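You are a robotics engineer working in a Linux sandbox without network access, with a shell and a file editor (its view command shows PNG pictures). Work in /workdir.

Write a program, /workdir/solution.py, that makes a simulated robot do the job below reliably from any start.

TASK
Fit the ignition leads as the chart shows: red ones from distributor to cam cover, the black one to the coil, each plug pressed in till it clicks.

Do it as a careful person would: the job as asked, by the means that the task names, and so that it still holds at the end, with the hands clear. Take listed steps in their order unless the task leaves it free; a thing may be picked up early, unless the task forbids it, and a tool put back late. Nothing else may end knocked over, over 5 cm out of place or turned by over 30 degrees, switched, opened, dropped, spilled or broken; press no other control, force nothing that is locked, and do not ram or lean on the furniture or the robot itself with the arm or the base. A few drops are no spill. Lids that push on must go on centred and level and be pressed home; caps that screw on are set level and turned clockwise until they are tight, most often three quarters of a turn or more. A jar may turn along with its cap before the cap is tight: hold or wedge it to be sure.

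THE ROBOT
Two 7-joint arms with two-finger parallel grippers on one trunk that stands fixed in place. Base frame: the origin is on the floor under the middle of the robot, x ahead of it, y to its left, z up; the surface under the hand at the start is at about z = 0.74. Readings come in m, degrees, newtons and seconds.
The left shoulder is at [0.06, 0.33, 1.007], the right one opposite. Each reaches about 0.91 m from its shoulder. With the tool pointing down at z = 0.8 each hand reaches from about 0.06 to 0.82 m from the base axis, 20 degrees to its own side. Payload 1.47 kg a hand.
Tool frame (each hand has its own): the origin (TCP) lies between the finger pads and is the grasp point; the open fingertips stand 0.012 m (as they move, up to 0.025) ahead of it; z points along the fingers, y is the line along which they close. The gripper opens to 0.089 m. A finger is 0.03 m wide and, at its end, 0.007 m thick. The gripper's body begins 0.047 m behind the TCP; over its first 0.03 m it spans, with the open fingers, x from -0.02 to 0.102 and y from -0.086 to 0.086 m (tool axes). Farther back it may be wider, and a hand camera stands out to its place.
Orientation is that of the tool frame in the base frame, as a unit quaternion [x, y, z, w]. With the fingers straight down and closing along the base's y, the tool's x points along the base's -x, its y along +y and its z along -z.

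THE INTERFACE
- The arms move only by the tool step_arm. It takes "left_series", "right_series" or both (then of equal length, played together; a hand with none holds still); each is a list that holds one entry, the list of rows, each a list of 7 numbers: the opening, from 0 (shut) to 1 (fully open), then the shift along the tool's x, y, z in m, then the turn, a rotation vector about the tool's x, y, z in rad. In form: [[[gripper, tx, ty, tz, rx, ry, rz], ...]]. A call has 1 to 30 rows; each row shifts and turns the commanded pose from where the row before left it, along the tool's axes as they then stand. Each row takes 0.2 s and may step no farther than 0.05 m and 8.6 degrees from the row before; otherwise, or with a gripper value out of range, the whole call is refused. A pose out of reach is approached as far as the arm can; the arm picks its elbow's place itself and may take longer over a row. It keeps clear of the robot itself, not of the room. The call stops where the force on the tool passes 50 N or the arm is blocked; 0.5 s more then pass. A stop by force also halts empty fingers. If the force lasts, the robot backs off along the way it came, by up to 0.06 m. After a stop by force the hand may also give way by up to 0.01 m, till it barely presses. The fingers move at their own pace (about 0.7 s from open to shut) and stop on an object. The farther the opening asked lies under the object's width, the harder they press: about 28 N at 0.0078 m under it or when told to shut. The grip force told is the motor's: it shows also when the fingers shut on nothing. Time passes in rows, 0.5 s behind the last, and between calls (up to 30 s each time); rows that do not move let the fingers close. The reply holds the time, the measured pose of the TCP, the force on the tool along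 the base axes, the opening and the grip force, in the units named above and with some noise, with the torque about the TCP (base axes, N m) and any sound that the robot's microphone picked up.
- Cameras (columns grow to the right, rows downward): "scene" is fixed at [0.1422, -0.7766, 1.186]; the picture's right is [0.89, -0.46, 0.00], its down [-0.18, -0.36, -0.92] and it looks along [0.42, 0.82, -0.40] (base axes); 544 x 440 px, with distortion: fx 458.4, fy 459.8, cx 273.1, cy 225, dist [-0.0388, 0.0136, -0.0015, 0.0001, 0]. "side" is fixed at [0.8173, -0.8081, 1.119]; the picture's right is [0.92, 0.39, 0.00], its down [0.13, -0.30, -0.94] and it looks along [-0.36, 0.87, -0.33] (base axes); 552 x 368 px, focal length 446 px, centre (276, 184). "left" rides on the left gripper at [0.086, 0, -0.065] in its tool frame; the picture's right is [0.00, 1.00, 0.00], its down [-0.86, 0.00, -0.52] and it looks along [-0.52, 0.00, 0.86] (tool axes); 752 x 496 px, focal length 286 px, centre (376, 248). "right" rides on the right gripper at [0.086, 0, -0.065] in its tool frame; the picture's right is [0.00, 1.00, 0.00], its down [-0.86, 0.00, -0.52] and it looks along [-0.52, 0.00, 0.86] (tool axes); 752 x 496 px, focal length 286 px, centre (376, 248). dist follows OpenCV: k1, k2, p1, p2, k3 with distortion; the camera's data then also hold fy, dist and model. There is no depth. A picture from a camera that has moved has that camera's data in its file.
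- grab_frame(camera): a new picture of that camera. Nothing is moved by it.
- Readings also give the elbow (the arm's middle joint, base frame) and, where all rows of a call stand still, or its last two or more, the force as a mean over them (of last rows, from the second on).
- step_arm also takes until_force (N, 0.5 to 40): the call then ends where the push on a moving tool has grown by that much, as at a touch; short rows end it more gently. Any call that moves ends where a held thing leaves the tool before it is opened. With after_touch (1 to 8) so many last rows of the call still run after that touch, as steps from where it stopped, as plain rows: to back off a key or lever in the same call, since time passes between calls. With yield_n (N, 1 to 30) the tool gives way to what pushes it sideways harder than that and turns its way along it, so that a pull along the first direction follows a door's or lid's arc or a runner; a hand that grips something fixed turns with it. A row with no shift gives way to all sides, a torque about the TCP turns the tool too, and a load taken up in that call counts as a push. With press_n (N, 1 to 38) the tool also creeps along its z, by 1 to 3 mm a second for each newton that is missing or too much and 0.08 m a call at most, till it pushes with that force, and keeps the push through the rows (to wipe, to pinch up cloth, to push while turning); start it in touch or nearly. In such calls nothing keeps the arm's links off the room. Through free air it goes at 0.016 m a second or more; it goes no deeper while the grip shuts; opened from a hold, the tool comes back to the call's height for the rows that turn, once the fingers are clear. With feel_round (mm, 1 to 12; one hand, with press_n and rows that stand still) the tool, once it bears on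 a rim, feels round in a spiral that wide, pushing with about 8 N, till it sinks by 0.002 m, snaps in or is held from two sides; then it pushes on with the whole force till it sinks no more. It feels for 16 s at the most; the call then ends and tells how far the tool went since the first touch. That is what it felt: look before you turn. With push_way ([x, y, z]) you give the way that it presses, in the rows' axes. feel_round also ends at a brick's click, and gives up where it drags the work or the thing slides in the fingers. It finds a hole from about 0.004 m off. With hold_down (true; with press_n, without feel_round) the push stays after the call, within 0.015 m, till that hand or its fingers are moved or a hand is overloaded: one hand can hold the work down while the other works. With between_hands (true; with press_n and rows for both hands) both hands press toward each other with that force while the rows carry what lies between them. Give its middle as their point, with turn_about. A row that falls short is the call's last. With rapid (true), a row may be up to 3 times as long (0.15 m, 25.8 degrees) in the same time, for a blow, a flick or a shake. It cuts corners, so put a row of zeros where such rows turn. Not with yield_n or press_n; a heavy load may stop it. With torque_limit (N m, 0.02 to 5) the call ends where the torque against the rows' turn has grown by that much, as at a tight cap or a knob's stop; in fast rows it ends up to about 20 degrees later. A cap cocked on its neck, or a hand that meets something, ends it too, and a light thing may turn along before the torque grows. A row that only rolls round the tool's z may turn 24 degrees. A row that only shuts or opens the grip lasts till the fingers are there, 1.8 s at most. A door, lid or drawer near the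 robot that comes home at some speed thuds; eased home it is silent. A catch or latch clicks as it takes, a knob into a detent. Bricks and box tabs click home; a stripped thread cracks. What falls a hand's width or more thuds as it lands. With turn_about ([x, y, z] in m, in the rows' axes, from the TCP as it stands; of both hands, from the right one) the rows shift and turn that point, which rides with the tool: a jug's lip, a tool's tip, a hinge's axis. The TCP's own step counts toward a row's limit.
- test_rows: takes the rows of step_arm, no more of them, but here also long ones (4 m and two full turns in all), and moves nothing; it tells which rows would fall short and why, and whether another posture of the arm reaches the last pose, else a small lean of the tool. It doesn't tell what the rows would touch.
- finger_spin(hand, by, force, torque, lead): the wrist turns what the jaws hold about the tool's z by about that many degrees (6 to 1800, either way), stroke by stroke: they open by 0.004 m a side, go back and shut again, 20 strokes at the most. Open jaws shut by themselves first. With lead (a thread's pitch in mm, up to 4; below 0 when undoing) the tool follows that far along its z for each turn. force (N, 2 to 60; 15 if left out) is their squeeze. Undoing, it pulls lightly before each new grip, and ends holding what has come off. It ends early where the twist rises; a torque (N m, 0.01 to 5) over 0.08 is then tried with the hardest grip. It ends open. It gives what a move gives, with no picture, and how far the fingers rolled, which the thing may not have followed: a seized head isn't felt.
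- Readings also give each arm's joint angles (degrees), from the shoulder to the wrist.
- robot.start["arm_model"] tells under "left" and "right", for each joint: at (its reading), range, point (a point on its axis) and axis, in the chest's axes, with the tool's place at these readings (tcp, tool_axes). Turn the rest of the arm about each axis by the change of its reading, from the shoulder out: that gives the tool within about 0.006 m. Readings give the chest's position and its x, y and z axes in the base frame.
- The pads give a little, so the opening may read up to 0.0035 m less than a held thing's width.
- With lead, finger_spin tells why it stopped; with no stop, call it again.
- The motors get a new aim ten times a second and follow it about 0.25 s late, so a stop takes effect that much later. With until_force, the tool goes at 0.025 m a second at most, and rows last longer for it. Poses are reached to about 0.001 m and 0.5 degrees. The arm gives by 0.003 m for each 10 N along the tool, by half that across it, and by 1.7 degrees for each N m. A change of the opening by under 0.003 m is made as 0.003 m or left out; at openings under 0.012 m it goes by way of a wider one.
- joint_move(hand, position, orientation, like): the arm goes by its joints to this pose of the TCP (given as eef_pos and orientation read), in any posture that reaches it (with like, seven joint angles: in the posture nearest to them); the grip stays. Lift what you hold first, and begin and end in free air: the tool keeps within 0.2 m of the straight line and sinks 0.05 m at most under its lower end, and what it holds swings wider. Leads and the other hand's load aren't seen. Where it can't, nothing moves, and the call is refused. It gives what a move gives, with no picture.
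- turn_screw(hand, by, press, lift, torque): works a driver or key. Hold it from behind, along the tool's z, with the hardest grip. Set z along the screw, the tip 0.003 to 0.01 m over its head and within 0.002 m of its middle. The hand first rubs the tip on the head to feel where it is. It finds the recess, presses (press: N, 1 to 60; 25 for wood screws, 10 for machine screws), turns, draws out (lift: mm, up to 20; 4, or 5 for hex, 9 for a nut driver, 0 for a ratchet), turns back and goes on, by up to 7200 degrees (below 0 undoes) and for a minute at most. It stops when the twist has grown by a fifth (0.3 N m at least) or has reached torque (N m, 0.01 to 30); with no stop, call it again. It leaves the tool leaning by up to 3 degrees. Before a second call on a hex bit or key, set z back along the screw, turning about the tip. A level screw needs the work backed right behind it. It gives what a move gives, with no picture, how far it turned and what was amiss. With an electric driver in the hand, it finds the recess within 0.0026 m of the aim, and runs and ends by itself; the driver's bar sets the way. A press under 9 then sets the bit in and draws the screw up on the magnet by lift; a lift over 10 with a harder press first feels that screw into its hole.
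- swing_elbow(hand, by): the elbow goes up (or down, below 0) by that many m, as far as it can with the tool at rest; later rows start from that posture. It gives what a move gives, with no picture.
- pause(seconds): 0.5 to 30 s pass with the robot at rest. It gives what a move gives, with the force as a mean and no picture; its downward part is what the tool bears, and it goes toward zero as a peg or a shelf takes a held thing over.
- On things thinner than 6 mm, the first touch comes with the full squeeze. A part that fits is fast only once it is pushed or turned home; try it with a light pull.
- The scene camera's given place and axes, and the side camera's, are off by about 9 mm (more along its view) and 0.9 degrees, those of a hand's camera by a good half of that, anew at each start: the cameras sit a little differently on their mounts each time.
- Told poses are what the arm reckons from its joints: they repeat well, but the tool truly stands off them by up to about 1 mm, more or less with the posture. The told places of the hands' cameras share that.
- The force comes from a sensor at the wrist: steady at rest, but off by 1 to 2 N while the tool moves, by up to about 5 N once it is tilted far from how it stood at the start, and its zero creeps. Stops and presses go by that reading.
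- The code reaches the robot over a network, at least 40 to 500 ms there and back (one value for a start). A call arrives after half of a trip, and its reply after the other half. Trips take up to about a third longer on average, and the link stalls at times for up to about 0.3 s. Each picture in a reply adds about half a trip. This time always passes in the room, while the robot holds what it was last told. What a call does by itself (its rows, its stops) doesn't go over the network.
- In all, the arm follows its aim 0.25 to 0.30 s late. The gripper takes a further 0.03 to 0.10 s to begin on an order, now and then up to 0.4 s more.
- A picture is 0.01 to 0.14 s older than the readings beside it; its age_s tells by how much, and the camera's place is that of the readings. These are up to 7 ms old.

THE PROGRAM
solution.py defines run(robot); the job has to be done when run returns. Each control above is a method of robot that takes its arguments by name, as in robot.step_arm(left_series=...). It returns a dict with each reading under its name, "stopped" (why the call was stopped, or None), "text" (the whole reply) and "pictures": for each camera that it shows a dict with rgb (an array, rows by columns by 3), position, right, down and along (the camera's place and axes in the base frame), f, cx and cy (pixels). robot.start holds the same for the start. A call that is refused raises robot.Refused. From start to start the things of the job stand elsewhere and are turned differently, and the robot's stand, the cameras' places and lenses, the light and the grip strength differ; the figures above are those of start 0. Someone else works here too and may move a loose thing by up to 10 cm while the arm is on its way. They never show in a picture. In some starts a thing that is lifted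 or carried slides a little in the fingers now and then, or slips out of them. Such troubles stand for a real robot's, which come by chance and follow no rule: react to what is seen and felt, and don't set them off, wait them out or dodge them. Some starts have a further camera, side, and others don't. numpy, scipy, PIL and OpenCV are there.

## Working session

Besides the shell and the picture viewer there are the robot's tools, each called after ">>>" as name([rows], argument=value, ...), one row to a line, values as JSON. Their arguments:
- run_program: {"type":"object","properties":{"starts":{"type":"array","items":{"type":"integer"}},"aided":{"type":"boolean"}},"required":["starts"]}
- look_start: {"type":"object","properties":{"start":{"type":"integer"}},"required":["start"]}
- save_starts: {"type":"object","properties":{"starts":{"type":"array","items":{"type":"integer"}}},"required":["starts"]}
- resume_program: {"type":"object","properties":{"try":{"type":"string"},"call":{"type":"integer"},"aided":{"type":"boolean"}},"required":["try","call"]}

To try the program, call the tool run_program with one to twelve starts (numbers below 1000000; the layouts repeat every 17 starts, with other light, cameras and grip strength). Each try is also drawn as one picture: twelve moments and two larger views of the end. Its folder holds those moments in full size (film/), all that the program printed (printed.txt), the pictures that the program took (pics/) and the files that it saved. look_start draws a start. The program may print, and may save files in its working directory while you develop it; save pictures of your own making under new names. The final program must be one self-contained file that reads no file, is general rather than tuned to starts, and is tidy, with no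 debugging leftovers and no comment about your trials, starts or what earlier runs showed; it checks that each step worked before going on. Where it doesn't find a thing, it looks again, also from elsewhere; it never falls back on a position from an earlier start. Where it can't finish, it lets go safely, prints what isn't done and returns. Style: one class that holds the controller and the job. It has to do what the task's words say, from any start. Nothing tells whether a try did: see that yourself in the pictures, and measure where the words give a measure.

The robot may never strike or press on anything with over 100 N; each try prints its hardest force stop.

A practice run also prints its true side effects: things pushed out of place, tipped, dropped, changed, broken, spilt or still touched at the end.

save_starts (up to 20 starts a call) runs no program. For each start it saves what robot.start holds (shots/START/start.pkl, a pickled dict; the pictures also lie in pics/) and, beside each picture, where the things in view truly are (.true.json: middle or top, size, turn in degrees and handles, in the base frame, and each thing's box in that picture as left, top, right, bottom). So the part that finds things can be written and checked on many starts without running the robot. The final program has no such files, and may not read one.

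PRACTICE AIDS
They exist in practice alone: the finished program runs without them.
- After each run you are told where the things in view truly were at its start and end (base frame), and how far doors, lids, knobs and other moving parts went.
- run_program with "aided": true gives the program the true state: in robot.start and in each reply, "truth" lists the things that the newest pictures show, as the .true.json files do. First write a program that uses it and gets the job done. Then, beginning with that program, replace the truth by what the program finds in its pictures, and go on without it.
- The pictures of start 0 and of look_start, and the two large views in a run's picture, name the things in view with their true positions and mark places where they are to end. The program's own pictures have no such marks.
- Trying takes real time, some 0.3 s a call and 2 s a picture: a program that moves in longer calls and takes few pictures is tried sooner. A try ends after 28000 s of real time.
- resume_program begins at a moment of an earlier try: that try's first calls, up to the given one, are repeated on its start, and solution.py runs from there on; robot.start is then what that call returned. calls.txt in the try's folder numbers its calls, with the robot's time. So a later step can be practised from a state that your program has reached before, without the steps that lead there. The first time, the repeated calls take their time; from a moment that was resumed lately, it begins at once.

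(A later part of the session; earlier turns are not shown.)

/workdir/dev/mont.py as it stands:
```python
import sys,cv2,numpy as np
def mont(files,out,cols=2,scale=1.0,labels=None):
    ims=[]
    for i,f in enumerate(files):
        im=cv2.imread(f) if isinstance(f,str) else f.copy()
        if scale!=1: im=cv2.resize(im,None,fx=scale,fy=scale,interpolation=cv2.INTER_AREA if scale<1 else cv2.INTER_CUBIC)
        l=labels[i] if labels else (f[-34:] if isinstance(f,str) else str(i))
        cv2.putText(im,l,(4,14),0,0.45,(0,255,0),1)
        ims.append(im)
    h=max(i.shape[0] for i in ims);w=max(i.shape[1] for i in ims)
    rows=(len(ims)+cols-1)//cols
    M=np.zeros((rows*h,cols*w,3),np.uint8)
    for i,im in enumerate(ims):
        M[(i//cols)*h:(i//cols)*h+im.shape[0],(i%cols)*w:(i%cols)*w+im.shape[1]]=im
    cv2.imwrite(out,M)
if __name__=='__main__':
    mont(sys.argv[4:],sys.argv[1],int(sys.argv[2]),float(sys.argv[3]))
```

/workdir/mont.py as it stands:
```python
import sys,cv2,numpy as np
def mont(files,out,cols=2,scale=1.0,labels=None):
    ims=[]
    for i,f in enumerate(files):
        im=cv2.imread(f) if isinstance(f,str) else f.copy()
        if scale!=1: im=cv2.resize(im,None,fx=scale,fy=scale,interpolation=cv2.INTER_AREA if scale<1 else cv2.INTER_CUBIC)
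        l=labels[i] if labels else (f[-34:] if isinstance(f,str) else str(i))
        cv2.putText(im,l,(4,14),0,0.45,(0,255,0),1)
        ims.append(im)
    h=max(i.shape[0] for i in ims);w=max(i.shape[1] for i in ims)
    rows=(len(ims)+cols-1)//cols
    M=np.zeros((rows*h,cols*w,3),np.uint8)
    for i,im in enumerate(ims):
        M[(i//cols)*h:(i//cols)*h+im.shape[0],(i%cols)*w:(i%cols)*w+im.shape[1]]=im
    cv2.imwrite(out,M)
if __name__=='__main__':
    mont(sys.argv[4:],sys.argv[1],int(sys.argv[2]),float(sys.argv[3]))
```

```bash
cd /workdir; for s in 3 5; do echo; echo start $s; grep "scan\|take\|CHECKP" runs/014_start$s/log.txt | sed 's/np.float64//g; s/array//g' | cut -c1-230 | awk '{ if ($3=="take") print substr($0,1,75); else print }' | head -60; done
```

```text
start 3
[24 t=45] CHECKPOINT survey calls 24
[26 t=45] scan [('r', 0.6, -0.359, -102), ('r', 0.631, 0.303, 90), ('r', 0.657, 0.265, 90), ('r', 0.638, 0.26, 48), ('r', 0.67, -0.323, -84), ('b', 0.68, 0.169, 84), ('r', 0.52, -0.321, -78), ('r', 0.536, 0.425, 84), ('b', 0.71, -
[33 t=57] take right red [ 0.5198 -0.3207  0.748 ] (([ 0.5198, -0.3226,  0.
[42 t=73] scan [('r', 0.6, -0.361, -102), ('r', 0.632, 0.301, 84), ('r', 0.657, 0.265, 90), ('r', 0.674, -0.325, -78), ('b', 0.677, 0.171, 90), ('r', 0.536, 0.425, 84), ('r', 0.448, -0.465, 78), ('b', 0.71, -0.193, -78), ('r', 0.5
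[50 t=87] take right red [ 0.5064 -0.2047  0.748 ] (([ 0.5062, -0.2049,  0.
[59 t=105] scan [('r', 0.602, -0.359, -96), ('r', 0.632, 0.301, 84), ('r', 0.657, 0.265, 90), ('r', 0.67, -0.323, -84), ('b', 0.677, 0.171, 90), ('r', 0.471, -0.436, 72), ('r', 0.444, -0.473, 78), ('b', 0.71, -0.193, -78)]
[69 t=120] take right red [ 0.6018 -0.3589  0.748 ] (([ 0.6003, -0.36  ,  0
[78 t=139] scan [('r', 0.54, -0.465, 78), ('b', 0.677, 0.169, 90), ('r', 0.471, -0.436, 72), ('r', 0.444, -0.473, 78), ('b', 0.712, -0.193, -78), ('r', 0.623, -0.661, -54), ('r', 0.57, -0.055, 78)]
[85 t=150] take right red [ 0.6228 -0.6605  0.748 ] (([ 0.6207, -0.6582,  0
[93 t=163] scan [('r', 0.57, -0.465, 78), ('r', 0.631, -0.505, 54), ('b', 0.68, 0.169, 84), ('r', 0.47, -0.437, 78), ('r', 0.444, -0.473, 78), ('b', 0.71, -0.193, -78)]
[104 t=180] take right black [ 0.7098 -0.1927  0.748 ] (([ 0.7106, -0.1947,
[112 t=194] scan [('r', 0.57, -0.465, 78), ('r', 0.632, -0.506, 48), ('b', 0.598, -0.519, -84), ('r', 0.471, -0.438, 72), ('r', 0.444, -0.473, 78), ('b', 0.622, -0.149, 78)]
[122 t=209] take right black [ 0.5985 -0.5189  0.748 ] (([ 0.5979, -0.5185,
[130 t=225] scan [('r', 0.629, -0.503, 54), ('r', 0.471, -0.436, 72), ('r', 0.444, -0.473, 78), ('r', 0.47, -0.561, 96), ('b', 0.424, -0.732, 66)]
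[139 t=239] take right red [ 0.6288 -0.5035  0.748 ] (([ 0.6285, -0.5024,  
[147 t=253] scan [('r', 0.506, -0.355, 102), ('r', 0.471, -0.436, 72), ('r', 0.515, -0.562, -108), ('r', 0.444, -0.473, 78), ('r', 0.598, 0.065, 84), ('b', 0.424, -0.728, 66)]
[157 t=268] take right red [ 0.5151 -0.5624  0.748 ] (([ 0.5182, -0.5589,  
[165 t=283] scan [('r', 0.51, -0.471, 78), ('r', 0.469, -0.438, 72), ('r', 0.444, -0.473, 78), ('r', 0.415, -0.779, 90), ('b', 0.407, -0.788, 72), ('b', 0.396, -0.857, -84), ('r', 0.389, -0.877, 90)]
[172 t=298] take right red [ 0.5098 -0.4713  0.748 ] (([ 0.5101, -0.4687,  
[180 t=313] scan [('r', 0.469, -0.436, 72), ('r', 0.536, -0.565, -102), ('r', 0.444, -0.473, 78), ('r', 0.602, 0.065, 84), ('b', 0.407, -0.786, 72), ('b', 0.395, -0.855, -90), ('r', 0.392, -0.871, 102)]
[190 t=328] take left red [0.6025 0.0649 0.748 ] (([0.6019, 0.0655, 0.748 ]
[198 t=340] scan [('r', 0.599, 0.335, 90), ('r', 0.568, -0.291, -96), ('r', 0.469, -0.436, 72), ('r', 0.444, -0.473, 78), ('b', 0.407, -0.786, 72), ('b', 0.395, -0.855, -90), ('r', 0.392, -0.869, 102)]
[208 t=355] take left red [0.5991 0.335  0.748 ] (([0.6004, 0.3358, 0.748 ]
[219 t=371] take right red [ 0.5711 -0.257   0.748 ] (([ 0.5704, -0.2602,  
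[222 t=372] CHECKPOINT bothS1 calls 222
[299 t=457] CHECKPOINT S1 calls 299
[301 t=457] scan [('r', 0.469, -0.436, 72), ('r', 0.444, -0.473, 78), ('b', 0.406, -0.785, 78), ('b', 0.395, -0.855, -90), ('r', 0.392, -0.867, 102)]
[308 t=471] take right red [ 0.4691 -0.4356  0.748 ] (([ 0.4683, -0.4358,  
[316 t=485] scan [('b', 0.52, -0.435, 60), ('r', 0.454, -0.411, 78), ('r', 0.48, -0.555, -102), ('r', 0.602, 0.067, 84), ('b', 0.375, -0.782, -108), ('r', 0.416, -0.865, 84)]
[324 t=498] take left red [0.6025 0.0669 0.748 ] (([0.6008, 0.0658, 0.748 ]
[332 t=510] scan [('r', 0.599, 0.335, 90), ('r', 0.52, -0.289, -96), ('r', 0.456, -0.361, 84), ('b', 0.419, -0.518, -108), ('b', 0.55, -0.171, 60), ('r', 0.416, -0.865, 84)]
[339 t=523] take right black [ 0.4191 -0.5184  0.748 ] (([ 0.4208, -0.5179,
[347 t=537] scan [('r', 0.602, 0.321, 84), ('r', 0.514, -0.301, -96), ('r', 0.424, -0.391, 96), ('b', 0.464, -0.727, 78), ('r', 0.416, -0.867, 84)]
[357 t=552] take left red [0.6025 0.3209 0.748 ] (([0.6026, 0.3218, 0.748 ]
[370 t=570] take right red [ 0.5144 -0.2707  0.748 ] (([ 0.5146, -0.2722,  
[373 t=572] CHECKPOINT bothS2 calls 373
[425 t=633] CHECKPOINT S2 calls 425
[427 t=633] scan [('r', 0.424, -0.391, 96), ('b', 0.466, -0.727, 78), ('r', 0.416, -0.867, 84)]
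[437 t=648] take right black [ 0.4658 -0.7273  0.748 ] None opening 0.0267
[441 t=654] scan [('r', 0.424, -0.391, 96), ('b', 0.466, -0.727, 78), ('r', 0.416, -0.869, 84)]
[449 t=666] take right black [ 0.4658 -0.7273  0.748 ] None opening 0.0267
[453 t=671] scan [('r', 0.424, -0.391, 96), ('b', 0.466, -0.727, 78)]
[463 t=686] take right black [ 0.4658 -0.7273  0.748 ] None opening 0.0271
[467 t=691] scan [('r', 0.424, -0.391, 96), ('b', 0.466, -0.727, 78), ('r', 0.416, -0.867, 84)]
[474 t=704] take right black [ 0.4658 -0.7273  0.748 ] (([ 0.4674, -0.7227,
[483 t=720] scan [('b', 0.586, -0.299, -96), ('r', 0.422, -0.391, 102), ('b', 0.6, 0.063, 84), ('r', 0.416, -0.869, 84)]
[490 t=732] take left black [0.6005 0.0629 0.748 ] (([0.5999, 0.0655, 0.748
[498 t=743] scan [('b', 0.599, 0.205, 90), ('r', 0.424, -0.391, 96), ('b', 0.588, -0.159, -96), ('r', 0.416, -0.869, 84)]
[505 t=755] take left black [0.5991 0.205  0.748 ] (([0.6009, 0.206 , 0.748
[515 t=769] take right black [ 0.5891 -0.127   0.748 ] (([ 0.589 , -0.1313,
[518 t=771] CHECKPOINT bothC calls 518

start 5
[24 t=44] CHECKPOINT survey calls 24
[26 t=44] scan [('r', 0.699, 0.239, 84), ('r', 0.628, 0.273, 90), ('r', 0.725, -0.345, -84), ('r', 0.607, -0.379, -96), ('r', 0.685, 0.429, 96), ('r', 0.558, 0.391, 90), ('b', 0.715, 0.107, 96), ('b', 0.763, -0.251, -84), ('r', 0.
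[33 t=55] take right black [ 0.7633 -0.2509  0.748 ] (([ 0.7654, -0.2534,  
[42 t=74] scan [('r', 0.699, 0.239, 84), ('r', 0.628, 0.273, 90), ('r', 0.727, -0.345, -84), ('r', 0.685, 0.429, 96), ('r', 0.596, -0.378, -108), ('r', 0.558, 0.391, 90), ('r', 0.57, -0.239, -90), ('r', 0.653, -0.197, -96)]
[52 t=88] take right red [ 0.5699 -0.239   0.748 ] (([ 0.5694, -0.2401,  0.
[61 t=105] scan [('r', 0.699, 0.239, 84), ('r', 0.628, 0.273, 90), ('r', 0.727, -0.345, -84), ('r', 0.685, 0.429, 96), ('r', 0.596, -0.378, -108), ('r', 0.491, -0.457, 84), ('r', 0.655, -0.197, -96)]
[71 t=119] take right red [ 0.5959 -0.3784  0.748 ] (([ 0.5984, -0.3789,  0
[80 t=134] scan [('r', 0.54, -0.455, 90), ('r', 0.833, -0.499, 12), ('r', 0.49, -0.457, 90), ('r', 0.625, -0.153, 78), ('r', 0.517, -0.191, 78), ('r', 0.512, -0.777, -90)]
[93 t=152] take right red [ 0.5119 -0.777   0.748 ] (([ 0.5094, -0.7689,  0
[101 t=164] scan [('r', 0.585, -0.441, 84), ('r', 0.829, -0.501, 30), ('r', 0.494, -0.461, 90), ('r', 0.513, -0.243, 84), ('r', 0.526, -0.703, 90)]
[111 t=178] take right red [ 0.8292 -0.5015  0.748 ] (([ 0.8284, -0.5021,  
[119 t=193] scan [('r', 0.603, -0.411, 78), ('r', 0.609, 0.057, 120), ('r', 0.472, -0.459, 90), ('r', 0.529, -0.675, 96)]
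[129 t=207] take left red [0.6094 0.0573 0.748 ] (([0.6083, 0.0575, 0.748 ]
[137 t=218] scan [('r', 0.62, 0.337, 90), ('r', 0.603, -0.411, 78), ('r', 0.567, -0.291, -96), ('r', 0.472, -0.459, 90), ('r', 0.531, -0.673, 84)]
[148 t=233] take left red [0.6199 0.337  0.748 ] (([0.6195, 0.3348, 0.748 ]
[159 t=247] take right red [ 0.5672 -0.2607  0.748 ] (([ 0.5703, -0.2617,  
[162 t=248] CHECKPOINT bothS1 calls 162
[235 t=320] CHECKPOINT S1 calls 235
[237 t=320] scan [('r', 0.606, -0.41, 72), ('r', 0.471, -0.459, 96), ('r', 0.529, -0.675, 96)]
[247 t=334] take right red [ 0.6059 -0.4096  0.748 ] (([ 0.6046, -0.4096,  
[255 t=346] scan [('r', 0.577, -0.565, -96), ('r', 0.624, 0.063, 90), ('r', 0.472, -0.459, 90), ('r', 0.551, -0.591, 102)]
[266 t=360] take left red [0.6239 0.063  0.748 ] (([0.6223, 0.0646, 0.748 ]
[275 t=373] scan [('r', 0.623, 0.339, 78), ('r', 0.579, -0.287, -84), ('r', 0.472, -0.459, 90), ('r', 0.551, -0.591, 102)]
[283 t=384] take left red [0.6226 0.3387 0.748 ] (([0.6214, 0.3364, 0.748 ]
[293 t=398] take right red [ 0.5739 -0.261   0.748 ] (([ 0.5742, -0.2605,  
[296 t=399] CHECKPOINT bothS2 calls 296
[369 t=473] CHECKPOINT S2 calls 369
[371 t=473] scan [('r', 0.472, -0.459, 90), ('r', 0.553, -0.591, 96)]
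[375 t=477] scan [('r', 0.553, -0.589, 96), ('b', 0.439, -0.699, 78), ('r', 0.472, -0.459, 90), ('b', 0.403, -1.067, -84)]
[382 t=487] take right black [ 0.4386 -0.6993  0.748 ] None opening 0.0262
[386 t=492] scan [('r', 0.472, -0.457, 90), ('r', 0.551, -0.591, 102)]
[390 t=496] scan [('r', 0.553, -0.591, 96), ('b', 0.439, -0.699, 78), ('r', 0.47, -0.455, 90), ('b', 0.403, -1.069, -84)]
[400 t=508] take right black [ 0.4386 -0.6993  0.748 ] None opening 0.0262
[404 t=513] scan [('r', 0.472, -0.457, 90), ('r', 0.555, -0.591, 96)]
[408 t=516] scan [('r', 0.553, -0.589, 96), ('b', 0.439, -0.699, 78), ('r', 0.472, -0.457, 90), ('b', 0.403, -1.067, -84)]
[418 t=528] take right black [ 0.4386 -0.6993  0.748 ] None opening 0.0269
[422 t=533] scan [('r', 0.472, -0.459, 90), ('r', 0.553, -0.591, 96)]
[426 t=536] scan [('r', 0.553, -0.589, 96), ('b', 0.439, -0.699, 78), ('r', 0.472, -0.455, 90), ('b', 0.403, -1.069, -84)]
[436 t=548] take right black [ 0.4386 -0.6993  0.748 ] None opening 0.0269
[440 t=553] scan [('r', 0.472, -0.457, 90), ('r', 0.554, -0.589, 90)]
[444 t=556] scan [('r', 0.551, -0.591, 96), ('b', 0.439, -0.701, 78), ('r', 0.472, -0.457, 90), ('b', 0.402, -1.067, -90)]
[454 t=569] take right black [ 0.4386 -0.7013  0.748 ] (([ 0.4401, -0.6982,
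[463 t=585] scan [('r', 0.665, 0.307, 84), ('r', 0.614, -0.319, -90), ('b', 0.593, -0.301, -96), ('b', 0.614, 0.061, 90), ('r', 0.575, -0.591, 84)]
[472 t=597] take right red [ 0.6139 -0.319   0.748 ] None opening 0.0336
[476 t=602] scan [('r', 0.667, 0.307, 78), ('r', 0.611, -0.317, -96), ('b', 0.595, -0.301, -96), ('b', 0.614, 0.061, 90), ('r', 0.575, -0.591, 84)]
[486 t=617] take right red [ 0.6106 -0.3169  0.748 ] None opening 0.0347
[490 t=621] scan [('r', 0.667, 0.307, 78), ('r', 0.611, -0.317, -96), ('b', 0.593, -0.301, -96), ('b', 0.617, 0.061, 84), ('r', 0.575, -0.591, 84)]
[500 t=636] take right red [ 0.6106 -0.3169  0.748 ] (([ 0.6132, -0.3184,  
[508 t=650] scan [('r', 0.619, -0.393, 84), ('b', 0.598, -0.301, -90), ('b', 0.621, 0.059, 84), ('r', 0.565, -0.597, 84)]
[516 t=662] take left black [0.6213 0.0589 0.748 ] (([0.6213, 0.0639, 0.748
[524 t=672] scan [('b', 0.62, 0.205, 90), ('r', 0.619, -0.393, 84), ('r', 0.565, -0.597, 84), ('b', 0.599, -0.157, -96)]
[534 t=685] take left black [0.6199 0.205  0.748 ] (([0.6201, 0.2057, 0.748
[544 t=698] take right black [ 0.6019 -0.127   0.748 ] (([ 0.6033, -0.1303,
[547 t=700] CHECKPOINT bothC calls 547
```

```bash
cd /workdir; grep -n "pic\|take\|let go\|options" runs/014_start5/log.txt | sed -n '/t=477/,/t=636/p' | cut -c1-150 | head -60; grep -n "pic\|take\|let go\|options" runs/014_start13/log.txt | sed -n '60,90p' | cut -c1-150
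```

```text
193:[375 t=477] pic 58 right 
195:[375 t=477] options [('right', [0.439, -0.699], 1.6)]
196:[378 t=482] pic 59 right 
197:[380 t=485] let go right [ 0.4326 -0.7255  0.7736] opening 0.0262
198:[382 t=487] take right black [ 0.4386 -0.6993  0.748 ] None opening 0.0262
199:[385 t=492] pic 60 left 
200:[386 t=492] pic 61 right 
202:[386 t=492] options []
203:[387 t=492] pic 62 left 
204:[388 t=492] pic 63 right 
205:[390 t=496] pic 64 right 
207:[390 t=496] options [('right', [0.439, -0.699], 1.7)]
208:[393 t=500] pic 65 right 
209:[398 t=506] let go right [ 0.4348 -0.7209  0.7715] opening 0.0269
210:[400 t=508] take right black [ 0.4386 -0.6993  0.748 ] None opening 0.0262
211:[403 t=513] pic 66 left 
212:[404 t=513] pic 67 right 
214:[404 t=513] options []
215:[405 t=513] pic 68 left 
216:[406 t=513] pic 69 right 
217:[408 t=516] pic 70 right 
219:[408 t=516] options [('right', [0.439, -0.699], 1.5)]
220:[411 t=520] pic 71 right 
221:[416 t=526] let go right [ 0.4342 -0.7177  0.7733] opening 0.0269
222:[418 t=528] take right black [ 0.4386 -0.6993  0.748 ] None opening 0.0269
223:[421 t=533] pic 72 left 
224:[422 t=533] pic 73 right 
226:[422 t=533] options []
227:[423 t=533] pic 74 left 
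228:[424 t=533] pic 75 right 
229:[426 t=536] pic 76 right 
231:[426 t=536] options [('right', [0.439, -0.699], 1.5)]
232:[429 t=541] pic 77 right 
233:[434 t=546] let go right [ 0.4346 -0.7178  0.7737] opening 0.0269
234:[436 t=548] take right black [ 0.4386 -0.6993  0.748 ] None opening 0.0269
235:[439 t=553] pic 78 left 
236:[440 t=553] pic 79 right 
238:[440 t=553] options []
239:[441 t=553] pic 80 left 
240:[442 t=553] pic 81 right 
241:[444 t=556] pic 82 right 
243:[444 t=556] options [('right', [0.439, -0.701], 1.1)]
244:[447 t=560] pic 83 right 
245:[454 t=569] take right black [ 0.4386 -0.7013  0.748 ] (array([ 0.4401, -0.6982,  0.748 ]), array([0.2535, 0.9673, 0.0008]), np.float64(0.035), ar
246:[457 t=578] let go right [0.6197 0.0447 0.7719] opening 0.0161
247:[462 t=585] pic 84 left 
248:[463 t=585] pic 85 right 
250:[463 t=585] options [('right', [0.614, -0.319], 1.0), ('right', [0.593, -0.301], 2.6)]
251:[466 t=591] pic 86 right 
252:[470 t=595] let go right [ 0.6119 -0.2984  0.7794] opening 0.0339
253:[472 t=597] take right red [ 0.6139 -0.319   0.748 ] None opening 0.0336
254:[475 t=602] pic 87 left 
255:[476 t=602] pic 88 right 
257:[476 t=602] options [('right', [0.611, -0.317], 2.0), ('right', [0.595, -0.301], 2.8)]
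258:[479 t=608] pic 89 right 
259:[484 t=615] let go right [ 0.6148 -0.2985  0.775 ] opening 0.0347
260:[486 t=617] take right red [ 0.6106 -0.3169  0.748 ] None opening 0.0347
261:[489 t=621] pic 90 left 
262:[490 t=621] pic 91 right 
264:[490 t=621] options [('right', [0.611, -0.317], 2.0), ('right', [0.593, -0.301], 2.6)]
107:[207 t=294] pic 40 right 
108:[209 t=298] let go right [ 0.4318 -0.4565  0.7765] opening 0.0343
109:[211 t=299] take right red [ 0.432  -0.4353  0.748 ] None opening 0.0343
110:[214 t=304] pic 41 left 
111:[215 t=304] pic 42 right 
113:[215 t=304] options [('right', [0.448, -0.455], 2.6), ('right', [0.435, -0.436], 1.8), ('right', [0.405, -0.492], 3.3)]
114:[218 t=312] pic 43 right 
115:[222 t=317] let go right [ 0.4324 -0.4557  0.7762] opening 0.0343
116:[224 t=319] take right red [ 0.4353 -0.4356  0.748 ] None opening 0.0343
117:[227 t=324] pic 44 left 
118:[228 t=324] pic 45 right 
120:[228 t=324] options [('right', [0.448, -0.453], 2.8), ('right', [0.432, -0.435], 1.7), ('right', [0.405, -0.492], 3.5)]
121:[231 t=332] pic 46 right 
122:[234 t=336] let go right [ 0.4316 -0.4556  0.777 ] opening 0.0351
123:[236 t=337] take right red [ 0.432  -0.4353  0.748 ] None opening 0.0351
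124:[239 t=342] pic 47 left 
125:[240 t=342] pic 48 right 
127:[240 t=342] options [('right', [0.448, -0.453], 2.8), ('right', [0.432, -0.435], 1.8), ('right', [0.405, -0.492], 3.2)]
128:[243 t=350] pic 49 right 
129:[248 t=356] let go right [ 0.4325 -0.4571  0.7779] opening 0.0347
130:[250 t=358] take right red [ 0.432  -0.4353  0.748 ] None opening 0.0347
131:[253 t=363] pic 50 left 
132:[254 t=363] pic 51 right 
134:[254 t=363] options [('right', [0.448, -0.453], 2.9), ('right', [0.431, -0.435], 1.5), ('right', [0.405, -0.49], 3.5)]
135:[257 t=371] pic 52 right 
136:[261 t=376] let go right [ 0.4329 -0.4567  0.7772] opening 0.0351
137:[263 t=377] take right red [ 0.4306 -0.4351  0.748 ] None opening 0.0351
138:[266 t=382] pic 53 left 
139:[267 t=382] pic 54 right 
141:[267 t=382] options [('right', [0.448, -0.453], 2.9), ('right', [0.431, -0.435], 1.5), ('right', [0.405, -0.492], 3.2)]
142:[270 t=390] pic 55 right 
```

```bash
cd /workdir; python3 mont.py v/a.png 3 0.85 runs/014_start5/view_058.png runs/014_start5/view_059.png runs/014_start5/view_085.png runs/014_start5/view_086.png runs/014_start13/view_042.png runs/014_start13/view_043.png runs/014_start3/view_0{12,13,14}.png
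```

```text
(no output)
```

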